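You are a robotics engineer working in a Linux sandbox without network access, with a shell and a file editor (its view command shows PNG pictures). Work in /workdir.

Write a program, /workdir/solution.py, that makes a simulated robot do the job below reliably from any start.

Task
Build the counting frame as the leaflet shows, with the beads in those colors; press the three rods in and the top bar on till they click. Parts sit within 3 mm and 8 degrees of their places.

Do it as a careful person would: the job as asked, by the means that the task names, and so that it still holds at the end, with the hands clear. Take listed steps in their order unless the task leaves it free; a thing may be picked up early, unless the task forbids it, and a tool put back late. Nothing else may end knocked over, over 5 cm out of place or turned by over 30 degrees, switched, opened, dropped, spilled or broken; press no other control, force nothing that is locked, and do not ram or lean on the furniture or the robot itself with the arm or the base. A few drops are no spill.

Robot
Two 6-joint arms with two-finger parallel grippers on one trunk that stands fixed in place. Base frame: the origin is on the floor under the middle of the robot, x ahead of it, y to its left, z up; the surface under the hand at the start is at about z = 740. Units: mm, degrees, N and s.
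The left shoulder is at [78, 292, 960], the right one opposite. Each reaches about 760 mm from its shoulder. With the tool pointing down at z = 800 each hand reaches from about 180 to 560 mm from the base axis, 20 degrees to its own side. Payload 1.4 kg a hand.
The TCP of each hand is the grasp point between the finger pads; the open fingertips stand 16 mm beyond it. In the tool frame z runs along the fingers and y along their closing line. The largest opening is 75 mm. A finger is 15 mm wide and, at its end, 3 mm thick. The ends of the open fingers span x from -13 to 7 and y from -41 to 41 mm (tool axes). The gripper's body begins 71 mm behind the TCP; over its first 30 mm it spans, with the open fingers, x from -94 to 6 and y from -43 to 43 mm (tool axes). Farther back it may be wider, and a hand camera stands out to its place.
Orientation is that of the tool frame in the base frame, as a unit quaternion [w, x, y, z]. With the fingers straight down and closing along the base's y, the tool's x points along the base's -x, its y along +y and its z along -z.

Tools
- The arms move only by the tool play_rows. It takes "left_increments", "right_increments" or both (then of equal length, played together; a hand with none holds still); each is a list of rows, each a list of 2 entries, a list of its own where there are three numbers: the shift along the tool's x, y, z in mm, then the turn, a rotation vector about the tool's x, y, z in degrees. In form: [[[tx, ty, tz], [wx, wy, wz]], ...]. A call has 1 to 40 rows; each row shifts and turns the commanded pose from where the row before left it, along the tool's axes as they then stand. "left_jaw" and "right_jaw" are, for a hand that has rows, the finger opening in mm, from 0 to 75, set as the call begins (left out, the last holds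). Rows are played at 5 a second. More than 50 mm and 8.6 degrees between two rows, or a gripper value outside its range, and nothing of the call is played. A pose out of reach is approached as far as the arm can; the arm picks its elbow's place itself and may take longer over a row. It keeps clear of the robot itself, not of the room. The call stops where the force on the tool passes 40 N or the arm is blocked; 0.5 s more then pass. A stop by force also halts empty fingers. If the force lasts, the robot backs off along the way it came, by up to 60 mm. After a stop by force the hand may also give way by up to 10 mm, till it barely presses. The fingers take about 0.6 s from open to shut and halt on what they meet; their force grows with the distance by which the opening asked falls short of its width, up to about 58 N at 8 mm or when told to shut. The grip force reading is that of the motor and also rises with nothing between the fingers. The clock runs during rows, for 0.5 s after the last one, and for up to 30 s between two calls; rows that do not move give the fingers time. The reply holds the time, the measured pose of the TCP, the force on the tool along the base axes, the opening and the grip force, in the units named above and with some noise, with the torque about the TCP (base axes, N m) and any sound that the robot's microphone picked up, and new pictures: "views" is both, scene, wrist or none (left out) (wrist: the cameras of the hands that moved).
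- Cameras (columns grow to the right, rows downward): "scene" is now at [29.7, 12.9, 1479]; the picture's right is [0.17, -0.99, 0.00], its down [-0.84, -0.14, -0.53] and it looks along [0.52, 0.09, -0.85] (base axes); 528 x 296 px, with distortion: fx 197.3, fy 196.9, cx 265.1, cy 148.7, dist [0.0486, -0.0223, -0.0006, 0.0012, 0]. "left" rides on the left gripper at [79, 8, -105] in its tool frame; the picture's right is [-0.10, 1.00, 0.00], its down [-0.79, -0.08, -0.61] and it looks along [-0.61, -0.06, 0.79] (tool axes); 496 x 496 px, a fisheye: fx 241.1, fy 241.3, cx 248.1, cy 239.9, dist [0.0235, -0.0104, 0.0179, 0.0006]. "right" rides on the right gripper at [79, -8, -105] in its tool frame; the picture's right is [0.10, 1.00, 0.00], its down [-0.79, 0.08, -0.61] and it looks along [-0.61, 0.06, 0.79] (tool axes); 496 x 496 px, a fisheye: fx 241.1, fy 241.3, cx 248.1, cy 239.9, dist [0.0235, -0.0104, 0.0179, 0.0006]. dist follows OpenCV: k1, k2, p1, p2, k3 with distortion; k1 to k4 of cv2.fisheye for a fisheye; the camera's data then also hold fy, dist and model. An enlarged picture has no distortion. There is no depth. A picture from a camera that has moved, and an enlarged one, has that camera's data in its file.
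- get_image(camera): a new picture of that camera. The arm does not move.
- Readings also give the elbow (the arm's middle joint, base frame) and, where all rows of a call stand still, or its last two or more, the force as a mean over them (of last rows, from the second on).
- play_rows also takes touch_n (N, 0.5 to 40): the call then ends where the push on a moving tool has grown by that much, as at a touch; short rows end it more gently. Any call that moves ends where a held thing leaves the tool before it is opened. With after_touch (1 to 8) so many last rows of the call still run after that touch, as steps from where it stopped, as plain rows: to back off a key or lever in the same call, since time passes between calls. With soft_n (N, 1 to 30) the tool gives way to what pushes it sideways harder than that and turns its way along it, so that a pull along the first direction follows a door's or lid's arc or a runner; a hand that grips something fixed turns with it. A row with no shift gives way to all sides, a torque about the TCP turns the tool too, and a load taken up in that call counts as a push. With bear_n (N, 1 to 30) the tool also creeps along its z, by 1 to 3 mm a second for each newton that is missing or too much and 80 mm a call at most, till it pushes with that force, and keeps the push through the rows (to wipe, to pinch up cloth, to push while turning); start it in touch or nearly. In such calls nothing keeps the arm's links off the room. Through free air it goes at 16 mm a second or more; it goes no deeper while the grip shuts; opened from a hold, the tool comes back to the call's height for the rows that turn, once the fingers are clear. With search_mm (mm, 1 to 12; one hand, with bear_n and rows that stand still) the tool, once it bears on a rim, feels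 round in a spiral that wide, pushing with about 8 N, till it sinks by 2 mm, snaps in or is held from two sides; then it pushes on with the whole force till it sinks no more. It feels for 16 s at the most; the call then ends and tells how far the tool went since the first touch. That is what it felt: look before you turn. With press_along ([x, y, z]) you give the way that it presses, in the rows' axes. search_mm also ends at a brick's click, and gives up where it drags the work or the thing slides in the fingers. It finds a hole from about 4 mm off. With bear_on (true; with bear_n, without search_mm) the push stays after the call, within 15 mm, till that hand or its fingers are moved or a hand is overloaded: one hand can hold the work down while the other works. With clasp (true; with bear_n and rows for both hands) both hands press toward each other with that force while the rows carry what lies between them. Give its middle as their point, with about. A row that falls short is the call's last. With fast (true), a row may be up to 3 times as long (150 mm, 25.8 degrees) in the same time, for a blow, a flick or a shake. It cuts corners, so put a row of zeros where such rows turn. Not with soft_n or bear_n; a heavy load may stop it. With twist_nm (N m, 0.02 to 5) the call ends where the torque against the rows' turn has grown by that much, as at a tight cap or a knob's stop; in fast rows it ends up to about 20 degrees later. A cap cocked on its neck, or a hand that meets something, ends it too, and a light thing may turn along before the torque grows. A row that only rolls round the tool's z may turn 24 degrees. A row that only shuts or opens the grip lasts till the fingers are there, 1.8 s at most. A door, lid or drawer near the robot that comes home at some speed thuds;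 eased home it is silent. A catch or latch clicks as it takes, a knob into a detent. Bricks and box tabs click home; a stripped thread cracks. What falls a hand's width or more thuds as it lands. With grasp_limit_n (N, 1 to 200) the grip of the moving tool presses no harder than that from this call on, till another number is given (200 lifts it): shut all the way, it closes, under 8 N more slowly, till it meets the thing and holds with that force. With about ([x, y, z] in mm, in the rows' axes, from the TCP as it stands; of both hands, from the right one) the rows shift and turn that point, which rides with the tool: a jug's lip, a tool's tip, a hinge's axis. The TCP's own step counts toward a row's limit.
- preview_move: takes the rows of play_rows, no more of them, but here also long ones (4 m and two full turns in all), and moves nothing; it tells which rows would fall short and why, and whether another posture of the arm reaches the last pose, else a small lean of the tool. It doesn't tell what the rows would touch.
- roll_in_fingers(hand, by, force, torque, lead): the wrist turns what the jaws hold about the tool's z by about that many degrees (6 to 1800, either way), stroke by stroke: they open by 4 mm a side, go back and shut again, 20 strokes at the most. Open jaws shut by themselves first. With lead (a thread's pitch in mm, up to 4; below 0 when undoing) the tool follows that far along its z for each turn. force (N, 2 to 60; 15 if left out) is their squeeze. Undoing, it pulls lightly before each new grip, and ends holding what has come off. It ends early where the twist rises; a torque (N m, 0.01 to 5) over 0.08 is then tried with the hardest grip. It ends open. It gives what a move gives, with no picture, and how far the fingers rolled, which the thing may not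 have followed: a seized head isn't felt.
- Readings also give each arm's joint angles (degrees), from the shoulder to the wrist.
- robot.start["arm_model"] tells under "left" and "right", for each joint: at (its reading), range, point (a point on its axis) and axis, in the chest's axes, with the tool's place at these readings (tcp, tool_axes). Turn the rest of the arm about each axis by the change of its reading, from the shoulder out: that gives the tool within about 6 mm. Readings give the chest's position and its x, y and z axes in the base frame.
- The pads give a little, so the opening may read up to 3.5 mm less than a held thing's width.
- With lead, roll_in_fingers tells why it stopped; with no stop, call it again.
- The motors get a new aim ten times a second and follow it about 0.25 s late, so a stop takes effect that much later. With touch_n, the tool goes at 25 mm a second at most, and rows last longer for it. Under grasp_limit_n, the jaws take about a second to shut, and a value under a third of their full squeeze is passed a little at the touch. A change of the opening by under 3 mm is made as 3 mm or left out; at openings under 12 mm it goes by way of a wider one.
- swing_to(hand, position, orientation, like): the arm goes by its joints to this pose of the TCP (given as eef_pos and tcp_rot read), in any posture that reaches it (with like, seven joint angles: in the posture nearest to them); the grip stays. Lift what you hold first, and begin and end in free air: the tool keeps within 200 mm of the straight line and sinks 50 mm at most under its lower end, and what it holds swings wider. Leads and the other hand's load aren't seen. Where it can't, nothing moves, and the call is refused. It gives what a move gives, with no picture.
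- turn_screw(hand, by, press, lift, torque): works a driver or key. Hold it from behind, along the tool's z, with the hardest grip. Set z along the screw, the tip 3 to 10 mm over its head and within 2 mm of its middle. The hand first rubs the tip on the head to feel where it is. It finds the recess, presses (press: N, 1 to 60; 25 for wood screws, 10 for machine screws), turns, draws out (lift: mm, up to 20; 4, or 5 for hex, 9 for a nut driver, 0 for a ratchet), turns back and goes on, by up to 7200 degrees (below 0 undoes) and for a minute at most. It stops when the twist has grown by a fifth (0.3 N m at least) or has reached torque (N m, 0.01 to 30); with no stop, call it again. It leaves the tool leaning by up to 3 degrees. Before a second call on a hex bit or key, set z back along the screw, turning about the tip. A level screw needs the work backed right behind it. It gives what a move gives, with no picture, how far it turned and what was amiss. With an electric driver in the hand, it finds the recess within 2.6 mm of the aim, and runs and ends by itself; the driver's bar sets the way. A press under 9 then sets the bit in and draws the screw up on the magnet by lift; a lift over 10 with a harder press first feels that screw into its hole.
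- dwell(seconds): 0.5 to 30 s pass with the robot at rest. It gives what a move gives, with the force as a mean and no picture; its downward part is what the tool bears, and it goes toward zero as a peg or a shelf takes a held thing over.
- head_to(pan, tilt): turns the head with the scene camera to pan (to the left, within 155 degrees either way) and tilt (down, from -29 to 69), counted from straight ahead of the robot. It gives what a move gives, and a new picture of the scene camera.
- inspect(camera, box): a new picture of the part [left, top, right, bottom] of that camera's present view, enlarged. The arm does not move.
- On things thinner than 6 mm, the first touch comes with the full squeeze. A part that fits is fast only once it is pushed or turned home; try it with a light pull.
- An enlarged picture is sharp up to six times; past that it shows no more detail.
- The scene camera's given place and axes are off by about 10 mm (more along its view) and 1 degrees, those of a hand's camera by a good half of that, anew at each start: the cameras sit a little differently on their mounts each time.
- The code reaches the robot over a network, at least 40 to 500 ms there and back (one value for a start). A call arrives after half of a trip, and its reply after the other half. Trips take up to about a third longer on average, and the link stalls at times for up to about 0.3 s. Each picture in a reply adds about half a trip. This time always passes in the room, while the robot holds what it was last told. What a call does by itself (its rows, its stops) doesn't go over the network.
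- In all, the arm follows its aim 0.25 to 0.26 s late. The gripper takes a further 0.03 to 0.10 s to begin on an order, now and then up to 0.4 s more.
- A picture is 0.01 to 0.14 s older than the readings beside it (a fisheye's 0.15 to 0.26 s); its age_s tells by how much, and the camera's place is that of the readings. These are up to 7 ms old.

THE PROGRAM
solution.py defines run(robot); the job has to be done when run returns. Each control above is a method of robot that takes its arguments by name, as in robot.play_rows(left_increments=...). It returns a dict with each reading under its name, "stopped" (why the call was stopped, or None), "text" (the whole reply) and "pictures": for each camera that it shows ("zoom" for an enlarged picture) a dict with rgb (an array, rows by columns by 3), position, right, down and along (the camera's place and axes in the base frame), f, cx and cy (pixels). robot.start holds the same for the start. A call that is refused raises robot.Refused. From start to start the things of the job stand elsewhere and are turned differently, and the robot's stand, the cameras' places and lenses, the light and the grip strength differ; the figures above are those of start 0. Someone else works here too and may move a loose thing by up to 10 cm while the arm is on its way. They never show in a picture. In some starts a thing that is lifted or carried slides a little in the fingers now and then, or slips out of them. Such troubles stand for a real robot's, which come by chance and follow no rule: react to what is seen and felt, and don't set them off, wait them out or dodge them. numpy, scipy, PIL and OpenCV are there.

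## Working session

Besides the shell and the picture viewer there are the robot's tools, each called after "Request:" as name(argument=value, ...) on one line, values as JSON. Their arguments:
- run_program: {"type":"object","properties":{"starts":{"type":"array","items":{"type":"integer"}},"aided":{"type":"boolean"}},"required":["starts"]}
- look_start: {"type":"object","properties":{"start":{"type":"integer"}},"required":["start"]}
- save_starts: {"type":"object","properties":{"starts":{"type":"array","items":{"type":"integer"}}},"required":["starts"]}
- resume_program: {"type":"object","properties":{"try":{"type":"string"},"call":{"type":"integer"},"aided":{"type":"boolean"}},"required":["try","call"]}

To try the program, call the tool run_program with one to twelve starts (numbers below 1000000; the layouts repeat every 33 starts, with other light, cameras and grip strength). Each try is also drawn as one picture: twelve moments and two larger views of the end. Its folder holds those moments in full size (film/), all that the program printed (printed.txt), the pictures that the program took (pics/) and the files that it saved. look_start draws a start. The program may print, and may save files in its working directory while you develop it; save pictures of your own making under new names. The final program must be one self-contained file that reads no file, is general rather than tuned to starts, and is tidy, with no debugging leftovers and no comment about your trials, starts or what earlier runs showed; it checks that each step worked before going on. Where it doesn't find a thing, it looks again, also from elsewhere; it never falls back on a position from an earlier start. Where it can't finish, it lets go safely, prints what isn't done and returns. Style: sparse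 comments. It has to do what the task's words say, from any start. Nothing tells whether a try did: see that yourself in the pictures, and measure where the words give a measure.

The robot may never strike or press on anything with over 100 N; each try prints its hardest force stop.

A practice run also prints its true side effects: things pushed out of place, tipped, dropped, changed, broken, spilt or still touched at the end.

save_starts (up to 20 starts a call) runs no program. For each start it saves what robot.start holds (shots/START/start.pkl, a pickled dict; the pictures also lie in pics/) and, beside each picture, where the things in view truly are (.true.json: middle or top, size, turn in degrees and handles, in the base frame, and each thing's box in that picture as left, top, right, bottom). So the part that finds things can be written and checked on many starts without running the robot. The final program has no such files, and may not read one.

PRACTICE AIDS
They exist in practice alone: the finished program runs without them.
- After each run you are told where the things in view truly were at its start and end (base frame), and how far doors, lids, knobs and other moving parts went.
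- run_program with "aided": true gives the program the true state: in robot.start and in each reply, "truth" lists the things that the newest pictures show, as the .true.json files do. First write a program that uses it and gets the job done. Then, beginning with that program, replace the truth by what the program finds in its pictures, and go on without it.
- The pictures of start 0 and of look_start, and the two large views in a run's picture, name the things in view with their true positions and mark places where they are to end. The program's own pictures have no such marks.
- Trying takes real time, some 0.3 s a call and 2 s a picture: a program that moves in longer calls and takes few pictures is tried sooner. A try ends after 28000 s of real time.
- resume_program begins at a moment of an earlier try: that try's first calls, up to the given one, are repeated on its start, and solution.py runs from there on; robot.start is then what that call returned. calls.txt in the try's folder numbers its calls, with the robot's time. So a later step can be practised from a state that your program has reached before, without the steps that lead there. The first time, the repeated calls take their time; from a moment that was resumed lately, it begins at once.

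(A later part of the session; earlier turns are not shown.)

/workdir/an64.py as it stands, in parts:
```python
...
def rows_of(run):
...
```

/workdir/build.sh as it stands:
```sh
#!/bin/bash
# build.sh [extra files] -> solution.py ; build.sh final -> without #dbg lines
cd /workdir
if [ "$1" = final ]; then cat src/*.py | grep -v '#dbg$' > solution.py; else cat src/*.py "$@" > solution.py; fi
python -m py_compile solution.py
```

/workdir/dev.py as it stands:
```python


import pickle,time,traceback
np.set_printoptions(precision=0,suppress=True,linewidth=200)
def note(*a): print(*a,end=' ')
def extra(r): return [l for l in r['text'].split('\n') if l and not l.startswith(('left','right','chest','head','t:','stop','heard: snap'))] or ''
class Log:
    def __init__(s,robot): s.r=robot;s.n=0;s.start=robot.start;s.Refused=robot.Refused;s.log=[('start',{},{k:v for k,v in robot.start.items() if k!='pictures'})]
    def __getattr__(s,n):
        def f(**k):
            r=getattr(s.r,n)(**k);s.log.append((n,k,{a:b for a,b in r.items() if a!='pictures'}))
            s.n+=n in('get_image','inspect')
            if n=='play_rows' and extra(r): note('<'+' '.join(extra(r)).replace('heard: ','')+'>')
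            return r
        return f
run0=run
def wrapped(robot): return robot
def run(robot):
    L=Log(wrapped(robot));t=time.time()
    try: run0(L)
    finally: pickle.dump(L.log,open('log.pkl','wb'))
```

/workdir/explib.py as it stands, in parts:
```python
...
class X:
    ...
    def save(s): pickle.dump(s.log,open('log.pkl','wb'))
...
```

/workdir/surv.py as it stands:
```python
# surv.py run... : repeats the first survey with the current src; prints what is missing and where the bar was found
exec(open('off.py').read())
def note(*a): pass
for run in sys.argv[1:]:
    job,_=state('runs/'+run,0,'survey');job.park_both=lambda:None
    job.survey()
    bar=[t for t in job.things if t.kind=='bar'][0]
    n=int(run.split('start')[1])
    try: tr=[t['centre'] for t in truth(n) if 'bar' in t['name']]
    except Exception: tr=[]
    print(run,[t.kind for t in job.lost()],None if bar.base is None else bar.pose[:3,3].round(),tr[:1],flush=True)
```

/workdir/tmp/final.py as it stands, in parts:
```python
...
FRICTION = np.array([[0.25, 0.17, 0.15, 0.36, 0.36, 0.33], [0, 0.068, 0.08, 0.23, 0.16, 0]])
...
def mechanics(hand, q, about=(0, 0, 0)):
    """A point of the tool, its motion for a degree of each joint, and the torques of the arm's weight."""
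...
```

View /workdir/tmp/m.png

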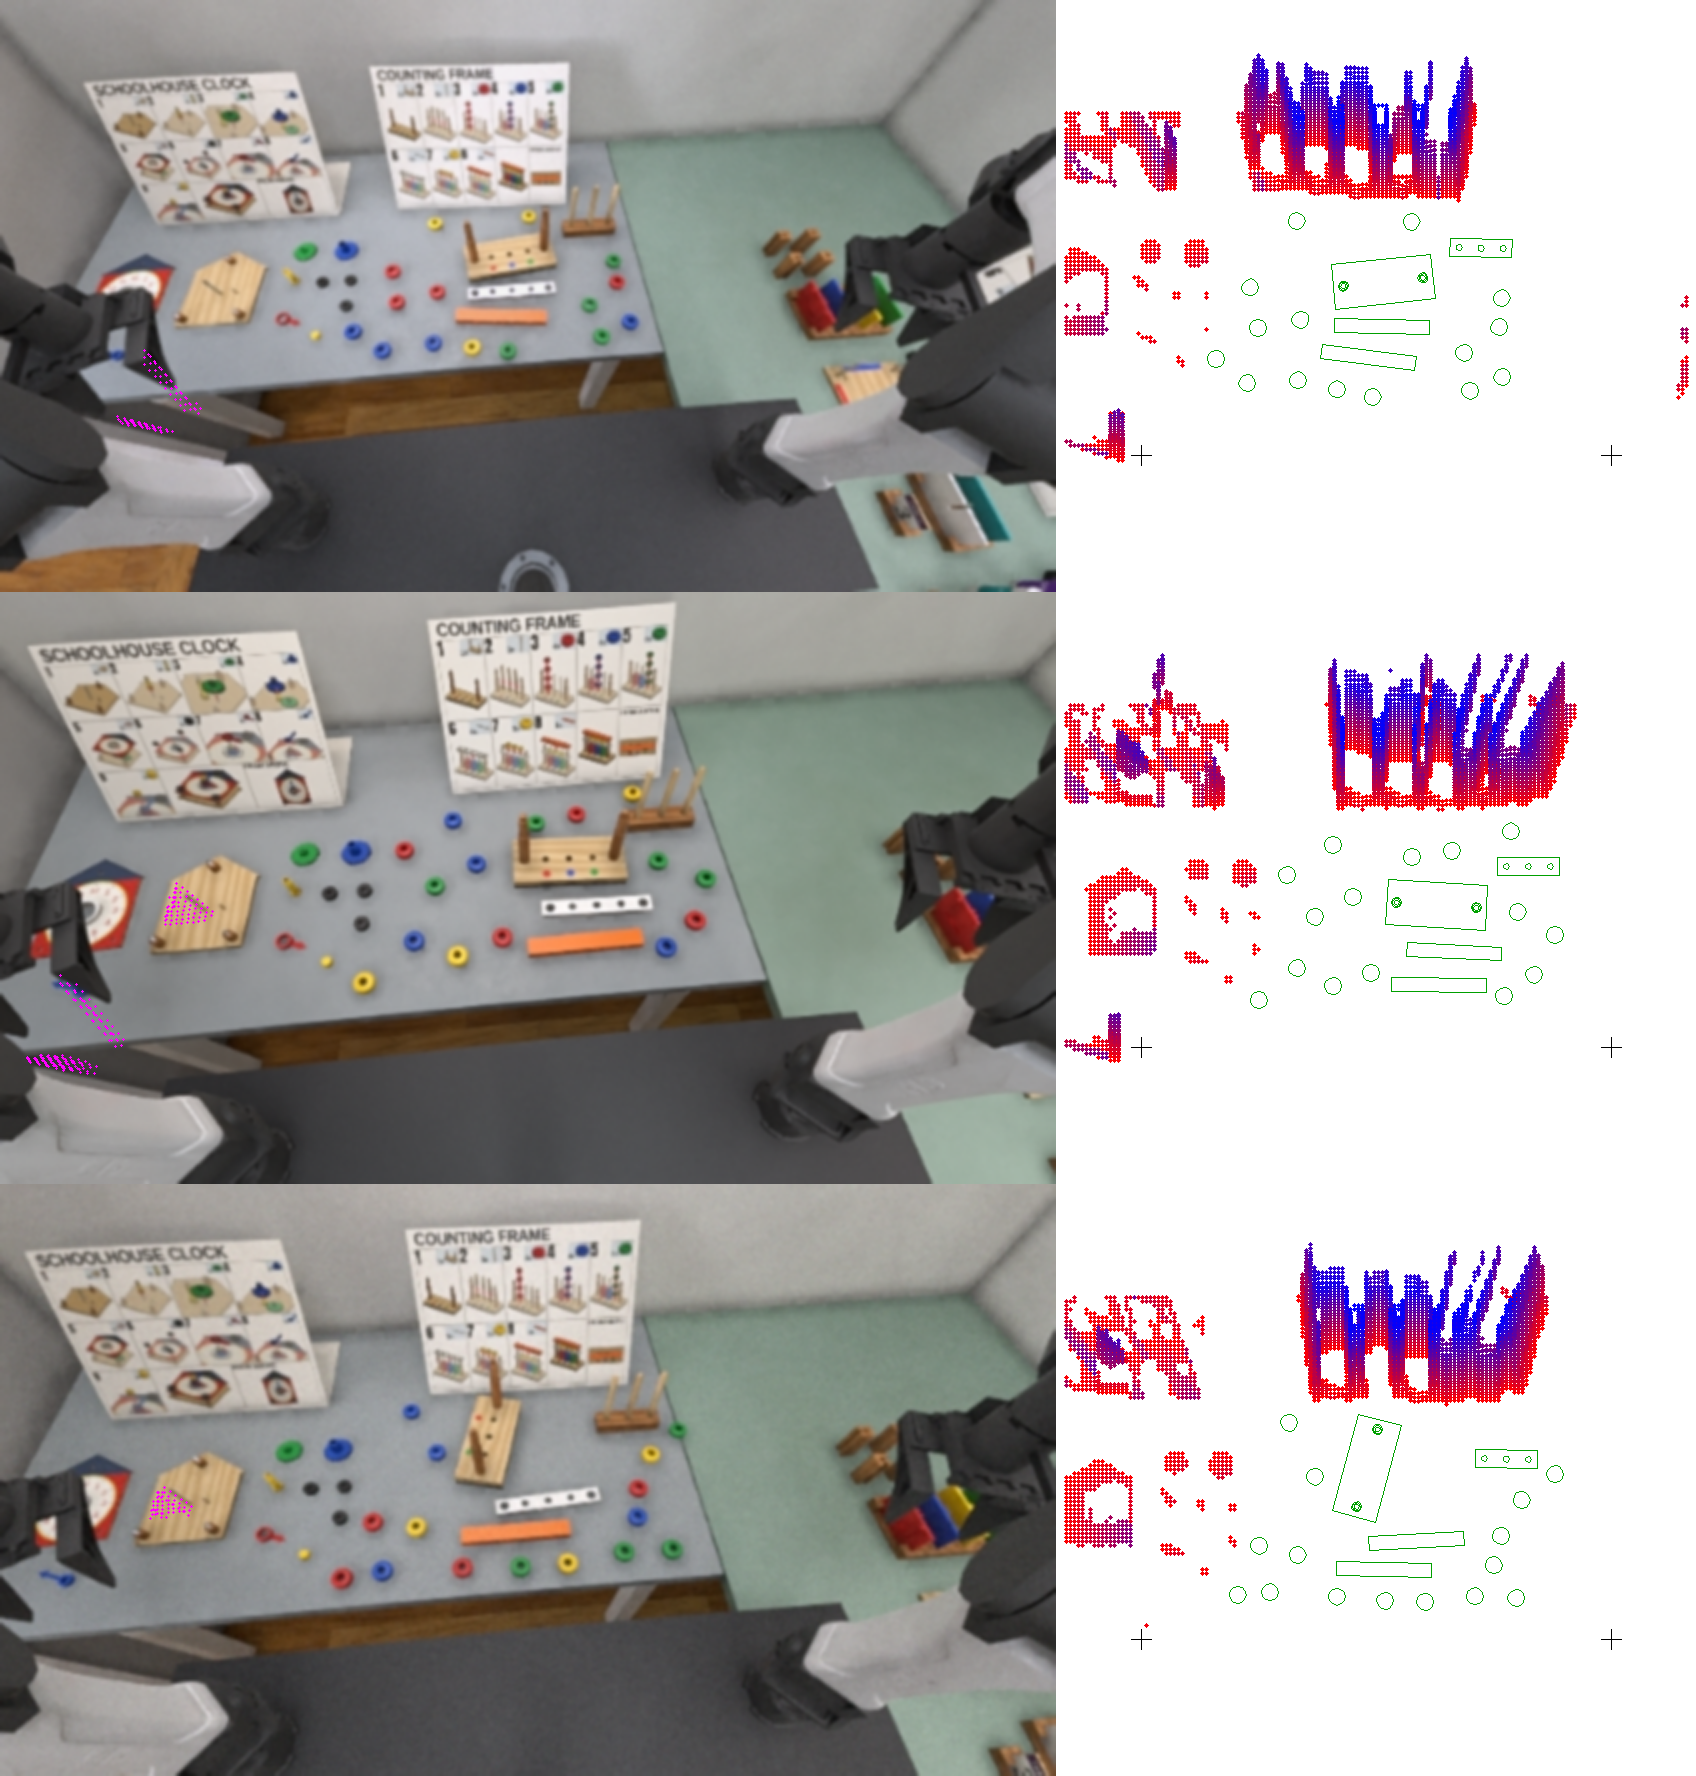

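```bash
cd /workdir && export OMP_NUM_THREADS=1 OPENBLAS_NUM_THREADS=1 && cat > an67.py <<'E'
__name__='x'
exec(open('an64.py').read())
D=[]
for run in [os.path.basename(d) for d in sorted(glob.glob('runs/03[12]_*'))]:
    for h,R in rows_of(run).items():
        R=[r for r in R if r['go']]
        if len(R)<60: continue
        band=np.array([FRICTION[0]+FRICTION[1]*np.abs(mechanics(h,r['q'])[2]) for r in R])
        e=np.array([r['path'][-1]-r['q'] for r in R])
        for j in range(6):
            rows=[]
            for r,b,ee in zip(R,band,e):
                d=np.diff(r['path'],axis=0);d=d[np.abs(d).max(1)>1e-4][:,j]
                moved=r['q'][j]-r['q0'][j]
                if len(d)<2 or abs(moved)<.15: continue
                s=np.sign(d[-1])
                run_=0
                for x in d[::-1]:
                    if x*s<0: break
                    run_+=abs(x)
                if moved*s>0: rows.append((s,b[j],ee[j],abs(d[-1]),d[-2]*s,abs(moved),run_,len(d)))
            rows=np.array(rows);k=rows[:,5]>1.5
            c=np.linalg.lstsq(np.c_[rows[k,0]*rows[k,1],np.ones(k.sum())],rows[k,2],rcond=None)[0]
            D+=[(j,(r[2]-c[1])*r[0]/r[1],*r[3:],c[0]) for r in rows]
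D=np.array(D);np.save('tmp/D67.npy',D)
for j in range(6):
    d=D[D[:,0]==j];print('joint',j+1,'per-run ratio',np.percentile(d[:,-1],[5,50,95]))
    for lo,hi in ((.15,.6),(.6,1.5),(1.5,4),(4,200)):
        out=[]
        for a,b in ((0,.15),(.15,.3),(.3,.6),(.6,1.2),(1.2,2.5),(2.5,20)):
            k=(d[:,4]>lo)&(d[:,4]<=hi)&(d[:,2]+d[:,3]>a)&(d[:,2]+d[:,3]<=b)
            out.append(f'{np.median(d[k,1]):.2f}±{np.std(d[k,1]):.2f}({k.sum()})' if k.sum()>8 else '-')
        print('   moved',lo,hi,*out)
E
python an67.py
```

```text
joint 1 per-run ratio [0.65 1.07 1.72]
   moved 0.15 0.6 0.59±0.70(1037) 0.77±0.71(278) 0.78±0.62(270) 1.14±0.69(70) - -
   moved 0.6 1.5 0.66±0.49(65) 0.98±0.61(58) 0.96±0.60(110) 1.09±0.56(11) 1.49±0.31(9) -
   moved 1.5 4 - 0.84±0.47(10) 1.07±0.67(49) 1.17±0.34(31) - -
   moved 4 200 0.84±0.60(332) 0.95±0.48(19) 0.99±0.50(54) 1.06±0.65(108) 1.13±0.64(338) 1.16±1.09(403)
joint 2 per-run ratio [0.88 0.95 1.04]
   moved 0.15 0.6 0.89±0.55(177) 0.95±0.67(91) 0.94±0.68(100) 0.93±0.70(120) 0.89±0.55(65) -
   moved 0.6 1.5 0.74±0.46(108) 0.88±0.57(161) 0.90±0.44(318) 1.00±0.58(147) 1.05±0.41(30) 1.09±0.82(16)
   moved 1.5 4 0.72±0.33(45) 0.81±0.62(79) 0.91±0.50(246) 1.02±0.43(516) 1.10±0.48(98) 0.87±0.37(46)
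   moved 4 200 0.71±0.34(15) 0.82±0.46(22) 0.79±0.55(103) 1.00±0.44(511) 0.96±0.50(828) 0.97±0.67(441)
joint 3 per-run ratio [0.81 0.92 1.03]
   moved 0.15 0.6 0.72±0.84(152) 0.97±1.11(80) 1.02±1.02(96) 0.66±0.90(75) 1.17±1.22(70) -
   moved 0.6 1.5 0.34±0.91(129) 0.87±0.96(219) 0.86±0.90(311) 0.99±1.17(105) 0.83±0.97(116) 1.46±1.18(9)
   moved 1.5 4 -0.04±0.68(11) 0.17±1.19(64) 0.82±0.93(433) 0.97±0.95(453) 1.25±1.42(136) 0.95±1.17(33)
   moved 4 200 - 0.87±0.86(18) 0.62±1.38(94) 0.82±0.98(565) 0.93±1.07(822) 1.09±1.23(890)
joint 4 per-run ratio [0.77 1.01 1.22]
   moved 0.15 0.6 0.78±1.08(118) 1.25±1.26(62) 0.90±1.38(82) 0.82±1.08(116) 1.28±2.06(34) -
   moved 0.6 1.5 0.26±0.90(59) 0.89±1.21(104) 0.90±1.16(94) 0.75±0.93(158) 0.72±2.27(74) -
   moved 1.5 4 - 0.79±0.64(19) 0.53±1.12(90) 0.95±1.07(413) 1.12±1.08(352) 1.23±1.01(22)
   moved 4 200 0.30±0.50(9) - 0.79±1.45(88) 0.86±0.99(621) 0.97±1.07(1534) 1.12±1.10(906)
joint 5 per-run ratio [0.76 1.13 1.42]
   moved 0.15 0.6 0.77±0.69(968) 1.01±0.93(259) 1.03±0.86(174) 0.92±0.62(76) - -
   moved 0.6 1.5 0.58±0.79(99) 0.86±0.96(76) 1.15±0.62(139) 1.25±0.97(34) 1.21±0.69(11) -
   moved 1.5 4 0.22±0.44(68) 0.76±0.54(18) 1.21±0.61(58) 1.25±0.52(38) 1.64±0.55(19) -
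   moved 4 200 1.08±0.63(308) 1.03±0.49(19) 0.89±0.65(61) 1.11±0.78(190) 1.18±1.30(163) 1.30±0.60(321)
joint 6 per-run ratio [0.7  1.04 1.44]
   moved 0.15 0.6 0.62±0.65(1084) 0.95±0.79(275) 0.84±0.75(237) 0.98±1.33(108) - -
   moved 0.6 1.5 0.60±0.64(106) 0.84±0.58(93) 1.04±1.06(101) 0.83±0.53(42) - -
   moved 1.5 4 - - 1.02±1.01(27) 1.21±0.56(33) - -
   moved 4 200 0.85±0.66(284) 0.76±0.88(23) 0.95±0.78(29) 1.04±0.64(87) 1.09±0.72(289) 1.12±0.75(504)
```

```bash
cd /workdir && rm -rf src_033 && cp -r src src_033 && ./build.sh dev.py && du -sh runs && df -h /workdir | tail -1
```

```text
8.0G	runs
/dev/vda        252G  9.5G   72G  12% /
```

Request:
run_program(starts=[132,133,134,135,136,137,138,139,140,141,142,143])

```text
start 132: the program ran to its end; ended at 1051 s after 521 calls; force stops 0; side effects: none; picture: runs/033_start132/film.png
truly, at the start (base frame, mm): counting frame foot middle [554.0, -1.0, 816.0], turned -83.0 degrees; red bead middle [458.0, 247.0, 748.0], turned 142.0 degrees; red bead middle [476.0, 163.0, 748.0], turned 104.0 degrees; red bead middle [467.0, -234.0, 748.0], turned -144.0 degrees; red bead middle [539.0, 263.0, 748.0], turned -167.0 degrees; blue bead middle [348.0, 266.0, 748.0], turned 99.0 degrees; blue bead middle [368.0, -242.0, 748.0], turned 130.0 degrees; blue bead middle [395.0, 330.0, 748.0], turned 119.0 degrees; blue bead middle [355.0, 166.0, 748.0], turned 140.0 degrees; green bead middle [324.0, 17.0, 748.0], turned 152.0 degrees; green bead middle [415.0, -164.0, 748.0], turned 47.0 degrees; green bead middle [525.0, -238.0, 748.0], turned -179.0 degrees; green bead middle [340.0, -177.0, 748.0], turned 151.0 degrees; yellow bead middle [675.0, -56.0, 748.0], turned -36.0 degrees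; yellow bead middle [338.0, 88.0, 748.0], turned -169.0 degrees; yellow bead middle [671.0, 173.0, 748.0], turned 24.0 degrees
truly, at the end (base frame, mm): counting frame foot middle [554.0, -1.0, 816.0], turned -83.0 degrees; red bead middle [549.0, 40.0, 804.0], turned 86.0 degrees; red bead middle [549.0, 41.0, 788.0], turned 46.0 degrees; red bead middle [549.0, 40.0, 820.0], turned -101.0 degrees; red bead middle [549.0, 40.0, 772.0], turned 114.0 degrees; blue bead middle [554.0, -1.0, 788.0], turned 39.0 degrees; blue bead middle [554.0, -1.0, 804.0], turned -168.0 degrees; blue bead middle [554.0, -1.0, 820.0], turned 22.0 degrees; blue bead middle [554.0, -1.0, 772.0], turned 91.0 degrees; green bead middle [559.0, -43.0, 804.0], turned 93.0 degrees; green bead middle [559.0, -43.0, 788.0], turned 17.0 degrees; green bead middle [559.0, -43.0, 820.0], turned 173.0 degrees; green bead middle [559.0, -42.0, 772.0], turned -160.0 degrees; yellow bead middle [559.0, -42.0, 860.0], turned 7.0 degrees; yellow bead middle [549.0, 41.0, 860.0], turned 172.0 degrees; yellow bead middle [554.0, -2.0, 860.0], turned -14.0 degrees
behind yellow [673. -56.] |0 s1.8:1:3 k11 pin0.0,-0.7 F10 |1 s3.5:-1:4 miss15 pin0.2 s1.8:1:3 k9 pin-0.4,-0.8 F10 |2 s1.8:0:2 k8 pin0.2,-0.7 F6 |3 |4 retry red p43 found red [404. 182. 748.] 0 
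  !! #175 p43 the red part is not where it was !! |5 |6 n |7 |8 |9 |10 |11 |12 |13 |14 |15 |16 |17 |18 |19 n n F14 The counting frame is built.

start 133: the program ran to its end; ended at 1072 s after 513 calls; force stops 0; side effects: none; picture: runs/033_start133/film.png
truly, at the start (base frame, mm): counting frame foot middle [549.0, -64.0, 816.0], turned -91.0 degrees; red bead middle [313.0, 295.0, 748.0], turned -95.0 degrees; red bead middle [272.0, 139.0, 748.0], turned -107.0 degrees; red bead middle [642.0, -130.0, 748.0], turned 20.0 degrees; red bead middle [616.0, 120.0, 748.0], turned 151.0 degrees; blue bead middle [322.0, 201.0, 748.0], turned -139.0 degrees; blue bead middle [534.0, -345.0, 748.0], turned 87.0 degrees; blue bead middle [474.0, 87.0, 748.0], turned -59.0 degrees; blue bead middle [288.0, 37.0, 748.0], turned 82.0 degrees; green bead middle [454.0, -245.0, 748.0], turned -11.0 degrees; green bead middle [287.0, -279.0, 748.0], turned 75.0 degrees; green bead middle [692.0, -344.0, 748.0], turned 81.0 degrees; green bead middle [282.0, -47.0, 748.0], turned -147.0 degrees; yellow bead middle [636.0, -10.0, 748.0], turned 38.0 degrees; yellow bead middle [546.0, 129.0, 748.0], turned -54.0 degrees; yellow bead middle [391.0, 101.0, 748.0], turned 129.0 degrees
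truly, at the end (base frame, mm): counting frame foot middle [549.0, -64.0, 816.0], turned -91.0 degrees; red bead middle [549.0, -22.0, 804.0], turned -152.0 degrees; red bead middle [549.0, -22.0, 772.0], turned -162.0 degrees; red bead middle [550.0, -21.0, 788.0], turned 110.0 degrees; red bead middle [550.0, -22.0, 820.0], turned 174.0 degrees; blue bead middle [549.0, -64.0, 820.0], turned 123.0 degrees; blue bead middle [549.0, -64.0, 772.0], turned -179.0 degrees; blue bead middle [549.0, -63.0, 788.0], turned -103.0 degrees; blue bead middle [549.0, -64.0, 804.0], turned 26.0 degrees; green bead middle [547.0, -106.0, 772.0], turned 62.0 degrees; green bead middle [548.0, -106.0, 820.0], turned 50.0 degrees; green bead middle [548.0, -106.0, 804.0], turned 174.0 degrees; green bead middle [548.0, -106.0, 788.0], turned -122.0 degrees; yellow bead middle [549.0, -64.0, 860.0], turned 53.0 degrees; yellow bead middle [548.0, -106.0, 860.0], turned -101.0 degrees; yellow bead middle [550.0, -22.0, 860.0], turned 133.0 degrees
behind red [ 640. -131.] lay [390.  28.] behind yellow [635. -10.] room-2 lay [326.  84.] |0 s2.3:1:2 k11 pin0.1,-0.2 F14r |1 s2.3:1:3 k10 pin-0.0,-1.6 F14r |2 s1.8:-0:-0 k11 pin0.4,-0.5 F14 |3 |4 n |5 n |6 |7 |8 |9 retry blue p68 found blue [377. 144. 748.] 0 
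  !! #273 p68 the blue part is not where it was !! |10 |11 |12 |13 |14 |15 |16 |17 |18 |19 n F14 The counting frame is built.

start 134: the program ran to its end; ended at 993 s after 493 calls; force stops 0; side effects: none; picture: runs/033_start134/film.png
truly, at the start (base frame, mm): counting frame foot middle [468.0, -60.0, 816.0], turned -87.0 degrees; red bead middle [436.0, 86.0, 748.0], turned 173.0 degrees; red bead middle [560.0, -2.0, 748.0], turned 86.0 degrees; red bead middle [277.0, -305.0, 748.0], turned 111.0 degrees; red bead middle [286.0, 121.0, 748.0], turned 89.0 degrees; blue bead middle [505.0, 141.0, 748.0], turned -24.0 degrees; blue bead middle [369.0, -212.0, 748.0], turned -29.0 degrees; blue bead middle [254.0, 206.0, 748.0], turned -27.0 degrees; blue bead middle [636.0, 282.0, 748.0], turned 57.0 degrees; green bead middle [241.0, -37.0, 748.0], turned -3.0 degrees; green bead middle [442.0, -221.0, 748.0], turned -75.0 degrees; green bead middle [458.0, -344.0, 748.0], turned 49.0 degrees; green bead middle [286.0, 298.0, 748.0], turned -124.0 degrees; yellow bead middle [461.0, -281.0, 748.0], turned 125.0 degrees; yellow bead middle [244.0, 47.0, 748.0], turned 112.0 degrees; yellow bead middle [479.0, 230.0, 748.0], turned -65.0 degrees
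truly, at the end (base frame, mm): counting frame foot middle [467.0, -60.0, 816.0], turned -87.0 degrees; red bead middle [465.0, -18.0, 788.0], turned 140.0 degrees; red bead middle [466.0, -18.0, 820.0], turned 39.0 degrees; red bead middle [465.0, -18.0, 804.0], turned 89.0 degrees; red bead middle [466.0, -19.0, 772.0], turned 124.0 degrees; blue bead middle [468.0, -60.0, 804.0], turned -72.0 degrees; blue bead middle [467.0, -61.0, 772.0], turned 50.0 degrees; blue bead middle [467.0, -60.0, 788.0], turned -10.0 degrees; blue bead middle [468.0, -60.0, 820.0], turned -20.0 degrees; green bead middle [470.0, -102.0, 804.0], turned 5.0 degrees; green bead middle [470.0, -102.0, 788.0], turned 12.0 degrees; green bead middle [470.0, -102.0, 772.0], turned 133.0 degrees; green bead middle [470.0, -103.0, 820.0], turned -94.0 degrees; yellow bead middle [465.0, -18.0, 860.0], turned 172.0 degrees; yellow bead middle [470.0, -102.0, 860.0], turned 80.0 degrees; yellow bead middle [467.0, -60.0, 860.0], turned -107.0 degrees
|0 s1.8:1:2 k12 pin-0.1,-0.4 F14 |1 s2.3:1:2 k11 pin-0.5,-1.1 F14 |2 s1.8:-0:-0 k12 pin-0.2,-0.5 F14 |3 d3 |4 retry red p41 found red [579. -54. 748.] 0 
  !! #155 p41 the red part is not where it was !! n |5 |6 |7 |8 |9 d4 n |10 n |11 |12 |13 |14 |15 |16 |17 |18 |19 F14 The counting frame is built.

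start 135: the program ran to its end; ended at 1075 s after 478 calls; force stops 0; side effects: none; picture: runs/033_start135/film.png
truly, at the start (base frame, mm): counting frame foot middle [527.0, 141.0, 816.0], turned -99.0 degrees; red bead middle [446.0, 285.0, 748.0], turned -19.0 degrees; red bead middle [402.0, 176.0, 748.0], turned -55.0 degrees; red bead middle [250.0, 100.0, 748.0], turned -85.0 degrees; red bead middle [323.0, 137.0, 748.0], turned -80.0 degrees; blue bead middle [566.0, 294.0, 748.0], turned 162.0 degrees; blue bead middle [353.0, -176.0, 748.0], turned 115.0 degrees; blue bead middle [249.0, 242.0, 748.0], turned -30.0 degrees; blue bead middle [255.0, -79.0, 748.0], turned -55.0 degrees; green bead middle [571.0, -126.0, 748.0], turned 30.0 degrees; green bead middle [454.0, -105.0, 748.0], turned 11.0 degrees; green bead middle [277.0, -150.0, 748.0], turned 150.0 degrees; green bead middle [531.0, -9.0, 748.0], turned 86.0 degrees; yellow bead middle [293.0, -250.0, 748.0], turned 107.0 degrees; yellow bead middle [472.0, -35.0, 748.0], turned -178.0 degrees; yellow bead middle [310.0, 216.0, 748.0], turned -168.0 degrees
truly, at the end (base frame, mm): counting frame foot middle [512.0, 133.0, 816.0], turned -96.0 degrees; red bead middle [517.0, 174.0, 788.0], turned -110.0 degrees; red bead middle [516.0, 174.0, 804.0], turned -126.0 degrees; red bead middle [517.0, 175.0, 772.0], turned -103.0 degrees; red bead middle [516.0, 174.0, 820.0], turned -92.0 degrees; blue bead middle [513.0, 132.0, 788.0], turned 80.0 degrees; blue bead middle [513.0, 133.0, 804.0], turned 85.0 degrees; blue bead middle [512.0, 133.0, 820.0], turned -45.0 degrees; blue bead middle [513.0, 133.0, 772.0], turned -74.0 degrees; green bead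 middle [509.0, 91.0, 804.0], turned 89.0 degrees; green bead middle [509.0, 91.0, 788.0], turned -16.0 degrees; green bead middle [508.0, 91.0, 772.0], turned 130.0 degrees; green bead middle [508.0, 91.0, 820.0], turned 111.0 degrees; yellow bead middle [512.0, 133.0, 860.0], turned 115.0 degrees; yellow bead middle [516.0, 174.0, 860.0], turned 148.0 degrees; yellow bead middle [508.0, 91.0, 860.0], turned 61.0 degrees
haul -1 [-15. -13.] [516. 129.] -95 [ 2. -3.  2.] [511. 134.] -96 |0 s1.8:2:-1 k13 pin-0.3,-0.2 F14 seat 0.60/67 [ 1. -0.] |1 s1.8:1:2 k11 pin0.0,-0.3 F10 |2 s1.8:1:2 k11 pin0.2,-0.4 F10 |3 d12 |4 |5 |6 |7 |8 |9 |10 n |11 |12 |13 n |14 |15 d5 |16 |17 |18 |19 F10 The counting frame is built.

start 136: the program ran to its end; ended at 959 s after 465 calls; force stops 0; side effects: none; picture: runs/033_start136/film.png
truly, at the start (base frame, mm): counting frame foot middle [551.0, -205.0, 816.0], turned -94.0 degrees; red bead middle [631.0, 33.0, 748.0], turned 135.0 degrees; red bead middle [330.0, -69.0, 748.0], turned 103.0 degrees; red bead middle [361.0, -416.0, 748.0], turned 10.0 degrees; red bead middle [686.0, -250.0, 748.0], turned 94.0 degrees; blue bead middle [631.0, -57.0, 748.0], turned 164.0 degrees; blue bead middle [429.0, -387.0, 748.0], turned 143.0 degrees; blue bead middle [690.0, -140.0, 748.0], turned 129.0 degrees; blue bead middle [436.0, -8.0, 748.0], turned 177.0 degrees; green bead middle [342.0, -241.0, 748.0], turned -145.0 degrees; green bead middle [492.0, -390.0, 748.0], turned -67.0 degrees; green bead middle [487.0, -483.0, 748.0], turned -40.0 degrees; green bead middle [342.0, -311.0, 748.0], turned 92.0 degrees; yellow bead middle [693.0, -317.0, 748.0], turned 153.0 degrees; yellow bead middle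 [461.0, 65.0, 748.0], turned 1.0 degrees; yellow bead middle [335.0, -132.0, 748.0], turned -77.0 degrees
truly, at the end (base frame, mm): counting frame foot middle [550.0, -205.0, 816.0], turned -94.0 degrees; red bead middle [552.0, -163.0, 820.0], turned 136.0 degrees; red bead middle [553.0, -163.0, 788.0], turned 127.0 degrees; red bead middle [554.0, -163.0, 772.0], turned 105.0 degrees; red bead middle [553.0, -163.0, 804.0], turned 69.0 degrees; blue bead middle [551.0, -205.0, 820.0], turned 173.0 degrees; blue bead middle [550.0, -205.0, 772.0], turned -138.0 degrees; blue bead middle [550.0, -204.0, 804.0], turned -176.0 degrees; blue bead middle [550.0, -205.0, 788.0], turned -156.0 degrees; green bead middle [548.0, -247.0, 804.0], turned -116.0 degrees; green bead middle [548.0, -246.0, 788.0], turned 21.0 degrees; green bead middle [547.0, -246.0, 772.0], turned 63.0 degrees; green bead middle [547.0, -247.0, 820.0], turned 112.0 degrees; yellow bead middle [547.0, -247.0, 860.0], turned 85.0 degrees; yellow bead middle [553.0, -163.0, 860.0], turned 2.0 degrees; yellow bead middle [550.0, -204.0, 860.0], turned -56.0 degrees
behind blue [ 690. -142.] lay [502. -36.] |0 s1.8:1:0 k12 pin0.1,-1.0 F14 |1 s1.8:1:1 k11 pin-0.3,-1.7 F18 |2 s1.8:0:-1 k13 pin0.1,0.1 F14 |3 n |4 |5 |6 |7 |8 |9 |10 |11 |12 |13 |14 |15 |16 |17 m [2. 1. 0.] |18 |19 F14 The counting frame is built.

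start 137: the program ran to its end; ended at 1145 s after 527 calls; force stops 0; side effects: none; picture: runs/033_start137/film.png
truly, at the start (base frame, mm): counting frame foot middle [545.0, -24.0, 816.0], turned -84.0 degrees; red bead middle [537.0, 150.0, 748.0], turned 151.0 degrees; red bead middle [548.0, -181.0, 748.0], turned 65.0 degrees; red bead middle [347.0, -95.0, 748.0], turned 97.0 degrees; red bead middle [344.0, 7.0, 748.0], turned 91.0 degrees; blue bead middle [507.0, 216.0, 748.0], turned -81.0 degrees; blue bead middle [450.0, -15.0, 748.0], turned 153.0 degrees; blue bead middle [424.0, 217.0, 748.0], turned -170.0 degrees; blue bead middle [624.0, 245.0, 748.0], turned 89.0 degrees; green bead middle [359.0, -230.0, 748.0], turned -111.0 degrees; green bead middle [468.0, -184.0, 748.0], turned -106.0 degrees; green bead middle [455.0, -116.0, 748.0], turned -8.0 degrees; green bead middle [407.0, 278.0, 748.0], turned -22.0 degrees; yellow bead middle [352.0, -147.0, 748.0], turned 95.0 degrees; yellow bead middle [335.0, 104.0, 748.0], turned 5.0 degrees; yellow bead middle [453.0, 132.0, 748.0], turned 147.0 degrees
truly, at the end (base frame, mm): counting frame foot middle [545.0, -24.0, 816.0], turned -84.0 degrees; red bead middle [540.0, 18.0, 772.0], turned 91.0 degrees; red bead middle [541.0, 18.0, 820.0], turned 74.0 degrees; red bead middle [541.0, 18.0, 804.0], turned 58.0 degrees; red bead middle [541.0, 18.0, 788.0], turned 52.0 degrees; blue bead middle [545.0, -24.0, 804.0], turned -69.0 degrees; blue bead middle [545.0, -24.0, 772.0], turned 151.0 degrees; blue bead middle [545.0, -24.0, 788.0], turned 141.0 degrees; blue bead middle [545.0, -24.0, 820.0], turned 60.0 degrees; green bead middle [548.0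, -66.0, 804.0], turned -31.0 degrees; green bead middle [548.0, -66.0, 788.0], turned -127.0 degrees; green bead middle [549.0, -66.0, 772.0], turned -18.0 degrees; green bead middle [548.0, -66.0, 820.0], turned -111.0 degrees; yellow bead middle [549.0, -66.0, 860.0], turned 174.0 degrees; yellow bead middle [545.0, -24.0, 860.0], turned 9.0 degrees; yellow bead middle [540.0, 18.0, 860.0], turned 107.0 degrees
behind beam [654.  97.] rake beam [654.  97.] [-82.  22.] found beam [590. 121. 746.] 0 |0 s3.1:2:3 k9 pin-0.4,0.2 F10 |1 s1.8:1:3 k11 pin-0.4,-0.5 F14 |2 s1.8:0:3 miss13 pin0.1 s2.3:1:2 k9 pin0.2,-0.1 F14r |3 |4 |5 |6 |7 |8 |9 |10 |11 |12 |13 |14 |15 lay [478. 204.] |16 |17 |18 d4 |19 F18 The counting frame is built.

start 138: the program ran to its end; ended at 969 s after 470 calls; force stops 0; side effects: none; picture: runs/033_start138/film.png
truly, at the start (base frame, mm): counting frame foot middle [520.0, -100.0, 816.0], turned -90.0 degrees; red bead middle [612.0, 62.0, 748.0], turned -104.0 degrees; red bead middle [374.0, 89.0, 748.0], turned -169.0 degrees; red bead middle [377.0, -303.0, 748.0], turned -164.0 degrees; red bead middle [471.0, -243.0, 748.0], turned 169.0 degrees; blue bead middle [519.0, 164.0, 748.0], turned 70.0 degrees; blue bead middle [441.0, 55.0, 748.0], turned 127.0 degrees; blue bead middle [608.0, -87.0, 748.0], turned 124.0 degrees; green bead middle [412.0, -390.0, 748.0], turned -46.0 degrees; green bead middle [654.0, -366.0, 748.0], turned 58.0 degrees; green bead middle [479.0, -365.0, 748.0], turned 28.0 degrees; green bead middle [313.0, 120.0, 748.0], turned 148.0 degrees; yellow bead middle [414.0, -112.0, 748.0], turned -64.0 degrees; yellow bead middle [435.0, -174.0, 748.0], turned 48.0 degrees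; yellow bead middle [297.0, 21.0, 748.0], turned -179.0 degrees; middle beam middle [296.0, -213.0, 746.0], turned -86.0 degrees
truly, at the end (base frame, mm): counting frame foot middle [520.0, -100.0, 816.0], turned -90.0 degrees; red bead middle [520.0, -58.0, 820.0], turned -168.0 degrees; red bead middle [520.0, -57.0, 788.0], turned -145.0 degrees; red bead middle [519.0, -58.0, 772.0], turned -89.0 degrees; red bead middle [520.0, -58.0, 804.0], turned -97.0 degrees; blue bead middle [520.0, -100.0, 804.0], turned 24.0 degrees; blue bead middle [519.0, -100.0, 772.0], turned 172.0 degrees; blue bead middle [520.0, -100.0, 820.0], turned 169.0 degrees; blue bead middle [520.0, -100.0, 788.0], turned 114.0 degrees; green bead middle [519.0, -142.0, 804.0], turned 58.0 degrees; green bead middle [519.0, -141.0, 820.0], turned 153.0 degrees; green bead middle [519.0, -142.0, 788.0], turned 131.0 degrees; green bead middle [519.0, -142.0, 772.0], turned -178.0 degrees; yellow bead middle [520.0, -100.0, 860.0], turned -30.0 degrees; yellow bead middle [519.0, -142.0, 860.0], turned 102.0 degrees; yellow bead middle [520.0, -57.0, 860.0], turned 175.0 degrees
missing ['blue'] search 628 -208 behind blue [605. -86.] room-1 retry blue p18 found blue [614. -10. 748.] 0 
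  !! #35 p18 the blue part is not where it was !! |0 s1.8:1:1 k12 pin-0.3,-0.2 F10 |1 s2.3:1:2 k11 pin-0.4,-0.8 F10 |2 s1.8:-0:-0 k11 pin-0.4,-0.7 F14 |3 |4 |5 |6 d3 |7 |8 retry blue p71 d3 |9 |10 |11 |12 |13 |14 |15 |16 |17 |18 |19 F14r The counting frame is built.

start 139: the program ran to its end; ended at 865 s after 433 calls; force stops 0; side effects: none; picture: runs/033_start139/film.png
truly, at the start (base frame, mm): counting frame foot middle [473.0, -201.0, 816.0], turned -96.0 degrees; red bead middle [321.0, -57.0, 748.0], turned 46.0 degrees; red bead middle [256.0, 62.0, 748.0], turned 17.0 degrees; red bead middle [577.0, -321.0, 748.0], turned -152.0 degrees; red bead middle [389.0, 89.0, 748.0], turned -125.0 degrees; blue bead middle [293.0, 3.0, 748.0], turned 167.0 degrees; blue bead middle [299.0, -389.0, 748.0], turned 14.0 degrees; blue bead middle [442.0, -53.0, 748.0], turned 57.0 degrees; blue bead middle [420.0, -406.0, 748.0], turned -82.0 degrees; green bead middle [582.0, -195.0, 748.0], turned 139.0 degrees; green bead middle [404.0, -474.0, 748.0], turned 4.0 degrees; green bead middle [342.0, -496.0, 748.0], turned -54.0 degrees; green bead middle [324.0, 84.0, 748.0], turned 9.0 degrees; yellow bead middle [243.0, -129.0, 748.0], turned -41.0 degrees; yellow bead middle [546.0, -9.0, 748.0], turned 47.0 degrees; yellow bead middle [589.0, -126.0, 748.0], turned 115.0 degrees
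truly, at the end (base frame, mm): counting frame foot middle [472.0, -201.0, 816.0], turned -96.0 degrees; red bead middle [477.0, -159.0, 772.0], turned 84.0 degrees; red bead middle [476.0, -160.0, 788.0], turned 27.0 degrees; red bead middle [477.0, -159.0, 820.0], turned -91.0 degrees; red bead middle [477.0, -160.0, 804.0], turned -83.0 degrees; blue bead middle [472.0, -201.0, 772.0], turned -171.0 degrees; blue bead middle [472.0, -201.0, 804.0], turned 143.0 degrees; blue bead middle [472.0, -201.0, 820.0], turned 98.0 degrees; blue bead middle [472.0, -201.0, 788.0], turned 19.0 degrees; green bead middle [467.0, -243.0, 820.0], turned 154.0 degrees; green bead middle [467.0, -243.0, 788.0], turned 112.0 degrees; green bead middle [467.0, -243.0, 772.0], turned 68.0 degrees; green bead middle [467.0, -243.0, 804.0], turned 38.0 degrees; yellow bead middle [472.0, -201.0, 860.0], turned -62.0 degrees; yellow bead middle [477.0, -159.0, 860.0], turned 67.0 degrees; yellow bead middle [467.0, -243.0, 860.0], turned 104.0 degrees
|0 s1.8:1:2 k11 pin-0.0,-0.7 F14 |1 s2.3:1:3 k11 pin-0.6,-0.7 F14 |2 s1.8:1:1 k10 pin0.1,-0.0 F14 |3 |4 |5 |6 |7 |8 |9 |10 |11 |12 |13 |14 |15 |16 |17 |18 |19 F14 The counting frame is built.

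start 140: the program ran to its end; ended at 1035 s after 516 calls; force stops 0; side effects: none; picture: runs/033_start140/film.png
truly, at the start (base frame, mm): counting frame foot middle [570.0, -100.0, 816.0], turned -90.0 degrees; red bead middle [650.0, 147.0, 748.0], turned 50.0 degrees; red bead middle [429.0, 99.0, 748.0], turned 101.0 degrees; red bead middle [534.0, -320.0, 748.0], turned -49.0 degrees; red bead middle [492.0, 176.0, 748.0], turned -67.0 degrees; blue bead middle [554.0, 142.0, 748.0], turned -139.0 degrees; blue bead middle [341.0, -164.0, 748.0], turned -80.0 degrees; blue bead middle [350.0, 141.0, 748.0], turned 67.0 degrees; blue bead middle [540.0, 38.0, 748.0], turned 179.0 degrees; green bead middle [552.0, -383.0, 748.0], turned -91.0 degrees; green bead middle [470.0, -310.0, 748.0], turned -56.0 degrees; green bead middle [555.0, -245.0, 748.0], turned 110.0 degrees; yellow bead middle [339.0, -35.0, 748.0], turned -61.0 degrees; yellow bead middle [656.0, -44.0, 748.0], turned -41.0 degrees; yellow bead middle [609.0, 79.0, 748.0], turned 110.0 degrees; middle beam middle [469.0, -90.0, 746.0], turned -92.0 degrees
truly, at the end (base frame, mm): counting frame foot middle [557.0, -104.0, 816.0], turned -95.0 degrees; red bead middle [561.0, -63.0, 820.0], turned 60.0 degrees; red bead middle [561.0, -62.0, 788.0], turned 107.0 degrees; red bead middle [561.0, -62.0, 772.0], turned -39.0 degrees; red bead middle [561.0, -62.0, 804.0], turned -115.0 degrees; blue bead middle [557.0, -105.0, 804.0], turned -178.0 degrees; blue bead middle [557.0, -104.0, 788.0], turned -101.0 degrees; blue bead middle [558.0, -105.0, 772.0], turned -5.0 degrees; blue bead middle [557.0, -104.0, 820.0], turned -170.0 degrees; green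 bead middle [553.0, -146.0, 788.0], turned 6.0 degrees; green bead middle [553.0, -146.0, 820.0], turned 48.0 degrees; green bead middle [554.0, -146.0, 772.0], turned 24.0 degrees; green bead middle [553.0, -146.0, 804.0], turned 122.0 degrees; yellow bead middle [561.0, -62.0, 860.0], turned -61.0 degrees; yellow bead middle [557.0, -104.0, 860.0], turned -37.0 degrees; yellow bead middle [554.0, -146.0, 860.0], turned 178.0 degrees
haul -33 [-20.   0.] [ 558. -101.] -97 [-1.  4.  2.] [ 557. -105.] -95 behind green [ 745. -303.] behind yellow [657. -44.] room-7 lay [366.  60.] room-3 retry yellow p26 |0 s1.8:2:3 k11 pin-0.1,-1.1 F10 |1 s1.8:2:2 k11 pin-0.6,-1.8 F18 |2 s1.8:-1:0 k10 pin-0.0,-0.5 F10 |3 |4 n n n |5 |6 |7 |8 |9 |10 n |11 |12 |13 |14 R52c23 lay [ 510. -260.] |15 R(44,61)c5 |16 |17 |18 |19 F14 The counting frame is built.

start 141: the program ran to its end; ended at 1153 s after 519 calls; force stops 0; side effects: none; picture: runs/033_start141/film.png
truly, at the start (base frame, mm): counting frame foot middle [554.0, -106.0, 816.0], turned 113.0 degrees; red bead middle [617.0, 165.0, 748.0], turned 39.0 degrees; red bead middle [547.0, 165.0, 748.0], turned -53.0 degrees; red bead middle [321.0, -345.0, 748.0], turned -163.0 degrees; red bead middle [373.0, 93.0, 748.0], turned -131.0 degrees; blue bead middle [435.0, 31.0, 748.0], turned 79.0 degrees; blue bead middle [335.0, -280.0, 748.0], turned -6.0 degrees; blue bead middle [377.0, 193.0, 748.0], turned -129.0 degrees; blue bead middle [527.0, 67.0, 748.0], turned 31.0 degrees; green bead middle [469.0, -259.0, 748.0], turned -174.0 degrees; green bead middle [278.0, -34.0, 748.0], turned -116.0 degrees; green bead middle [460.0, -355.0, 748.0], turned 116.0 degrees; green bead middle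 [466.0, 175.0, 748.0], turned 174.0 degrees; yellow bead middle [639.0, -285.0, 748.0], turned -154.0 degrees; yellow bead middle [306.0, 30.0, 748.0], turned -135.0 degrees; yellow bead middle [297.0, 181.0, 748.0], turned 139.0 degrees
truly, at the end (base frame, mm): counting frame foot middle [538.0, -84.0, 816.0], turned 116.0 degrees; red bead middle [556.0, -122.0, 820.0], turned -30.0 degrees; red bead middle [556.0, -122.0, 804.0], turned -63.0 degrees; red bead middle [557.0, -122.0, 788.0], turned -112.0 degrees; red bead middle [557.0, -123.0, 772.0], turned -142.0 degrees; blue bead middle [538.0, -85.0, 772.0], turned 51.0 degrees; blue bead middle [538.0, -84.0, 820.0], turned 66.0 degrees; blue bead middle [538.0, -85.0, 788.0], turned -158.0 degrees; blue bead middle [538.0, -85.0, 804.0], turned -8.0 degrees; green bead middle [520.0, -46.0, 820.0], turned -103.0 degrees; green bead middle [520.0, -47.0, 788.0], turned -113.0 degrees; green bead middle [520.0, -47.0, 804.0], turned -149.0 degrees; green bead middle [520.0, -47.0, 772.0], turned 125.0 degrees; yellow bead middle [520.0, -47.0, 860.0], turned -85.0 degrees; yellow bead middle [538.0, -84.0, 860.0], turned 136.0 degrees; yellow bead middle [556.0, -122.0, 860.0], turned 51.0 degrees
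haul 8 [-16.  28.] [539. -79.] 114 d3 [3. 4. 1.] [538. -84.] 116 |0 s1.8:1:2 k11 pin-0.6,1.1 F10 |1 m [-2. -2. -0.] s1.8:2:2 k12 pin-0.7,0.8 F14 |2 s1.8:0:2 k10 pin-0.2,-0.7 F14 |3 |4 |5 |6 |7 n |8 |9 n |10 |11 |12 |13 |14 |15 m [-3.  1. -6.] |16 |17 |18 |19 retry foot p131 
  !! #490 p131 the foot part is not where it was !! m [ 3. -1.  1.] n F10 The counting frame is built.

start 142: the program ran to its end; ended at 962 s after 493 calls; force stops 0; side effects: none; picture: runs/033_start142/film.png
truly, at the start (base frame, mm): counting frame foot middle [499.0, -123.0, 816.0], turned -91.0 degrees; red bead middle [334.0, 126.0, 748.0], turned 88.0 degrees; red bead middle [607.0, 210.0, 748.0], turned 147.0 degrees; red bead middle [356.0, -313.0, 748.0], turned 153.0 degrees; red bead middle [400.0, 25.0, 748.0], turned 87.0 degrees; blue bead middle [389.0, 138.0, 748.0], turned 160.0 degrees; blue bead middle [341.0, -393.0, 748.0], turned -121.0 degrees; blue bead middle [487.0, 37.0, 748.0], turned 104.0 degrees; blue bead middle [452.0, 132.0, 748.0], turned 56.0 degrees; green bead middle [631.0, -207.0, 748.0], turned 77.0 degrees; green bead middle [274.0, -352.0, 748.0], turned 82.0 degrees; green bead middle [439.0, -338.0, 748.0], turned 42.0 degrees; green bead middle [522.0, 126.0, 748.0], turned 67.0 degrees; yellow bead middle [296.0, -294.0, 748.0], turned 112.0 degrees; yellow bead middle [597.0, -130.0, 748.0], turned 88.0 degrees; yellow bead middle [336.0, 211.0, 748.0], turned -76.0 degrees
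truly, at the end (base frame, mm): counting frame foot middle [498.0, -123.0, 816.0], turned -92.0 degrees; red bead middle [499.0, -81.0, 788.0], turned 122.0 degrees; red bead middle [499.0, -81.0, 820.0], turned 130.0 degrees; red bead middle [499.0, -81.0, 804.0], turned -87.0 degrees; red bead middle [499.0, -81.0, 772.0], turned 130.0 degrees; blue bead middle [498.0, -122.0, 788.0], turned -167.0 degrees; blue bead middle [497.0, -123.0, 772.0], turned -8.0 degrees; blue bead middle [498.0, -123.0, 804.0], turned 167.0 degrees; blue bead middle [498.0, -123.0, 820.0], turned 73.0 degrees; green bead middle [496.0, -165.0, 788.0], turned 149.0 degrees; green bead middle [496.0, -165.0, 804.0], turned 36.0 degrees; green bead middle [496.0, -165.0, 772.0], turned 134.0 degrees; green bead middle [496.0, -164.0, 820.0], turned 18.0 degrees; yellow bead middle [498.0, -123.0, 860.0], turned 114.0 degrees; yellow bead middle [497.0, -164.0, 860.0], turned 92.0 degrees; yellow bead middle [499.0, -81.0, 860.0], turned -96.0 degrees
|0 s2.3:1:3 k11 pin-0.2,0.8 F14 |1 s1.8:0:2 k12 pin-0.3,-0.2 F14 |2 s1.8:1:-1 k10 pin0.1,0.3 F18r |3 |4 |5 |6 n |7 |8 |9 |10 |11 |12 d4 d3 |13 |14 retry green p93 found green [605. 101. 748.] 0 
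  !! #355 p93 the green part is not where it was !! |15 |16 |17 |18 |19 F14r The counting frame is built.

start 143: the program ran to its end; ended at 1031 s after 474 calls; force stops 0; side effects: none; picture: runs/033_start143/film.png
truly, at the start (base frame, mm): counting frame foot middle [512.0, -64.0, 816.0], turned -92.0 degrees; red bead middle [504.0, 101.0, 748.0], turned 172.0 degrees; red bead middle [613.0, 195.0, 748.0], turned -69.0 degrees; red bead middle [343.0, -362.0, 748.0], turned 78.0 degrees; red bead middle [363.0, 5.0, 748.0], turned 19.0 degrees; blue bead middle [375.0, 189.0, 748.0], turned 59.0 degrees; blue bead middle [405.0, -371.0, 748.0], turned 38.0 degrees; blue bead middle [312.0, 152.0, 748.0], turned 141.0 degrees; blue bead middle [360.0, -147.0, 748.0], turned -119.0 degrees; green bead middle [492.0, -308.0, 748.0], turned -177.0 degrees; green bead middle [304.0, -276.0, 748.0], turned -16.0 degrees; green bead middle [632.0, -232.0, 748.0], turned 104.0 degrees; green bead middle [610.0, 32.0, 748.0], turned -103.0 degrees; yellow bead middle [599.0, -99.0, 748.0], turned -72.0 degrees; yellow bead middle [294.0, 221.0, 748.0], turned 166.0 degrees; yellow bead middle [381.0, 70.0, 748.0], turned -64.0 degrees
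truly, at the end (base frame, mm): counting frame foot middle [512.0, -64.0, 816.0], turned -92.0 degrees; red bead middle [513.0, -22.0, 804.0], turned 88.0 degrees; red bead middle [513.0, -22.0, 772.0], turned -143.0 degrees; red bead middle [513.0, -22.0, 820.0], turned -139.0 degrees; red bead middle [513.0, -22.0, 788.0], turned 44.0 degrees; blue bead middle [512.0, -64.0, 820.0], turned 73.0 degrees; blue bead middle [512.0, -64.0, 772.0], turned 122.0 degrees; blue bead middle [512.0, -64.0, 804.0], turned 144.0 degrees; blue bead middle [512.0, -64.0, 788.0], turned -83.0 degrees; green bead middle [511.0, -106.0, 772.0], turned -89.0 degrees; green bead middle [511.0, -106.0, 804.0], turned 162.0 degrees; green bead middle [511.0, -106.0, 788.0], turned -169.0 degrees; green bead middle [510.0, -106.0, 820.0], turned -54.0 degrees; yellow bead middle [510.0, -105.0, 860.0], turned -79.0 degrees; yellow bead middle [512.0, -63.0, 860.0], turned 152.0 degrees; yellow bead middle [513.0, -22.0, 860.0], turned -60.0 degrees
|0 s1.8:1:-1 k12 pin-0.0,-0.2 F14 |1 s1.8:1:2 k11 pin-0.5,-1.1 F14 |2 s1.8:1:0 k11 pin0.2,-0.5 F14r |3 |4 d3 |5 |6 |7 |8 |9 |10 |11 |12 |13 |14 |15 n |16 |17 |18 |19 F14r The counting frame is built.
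```

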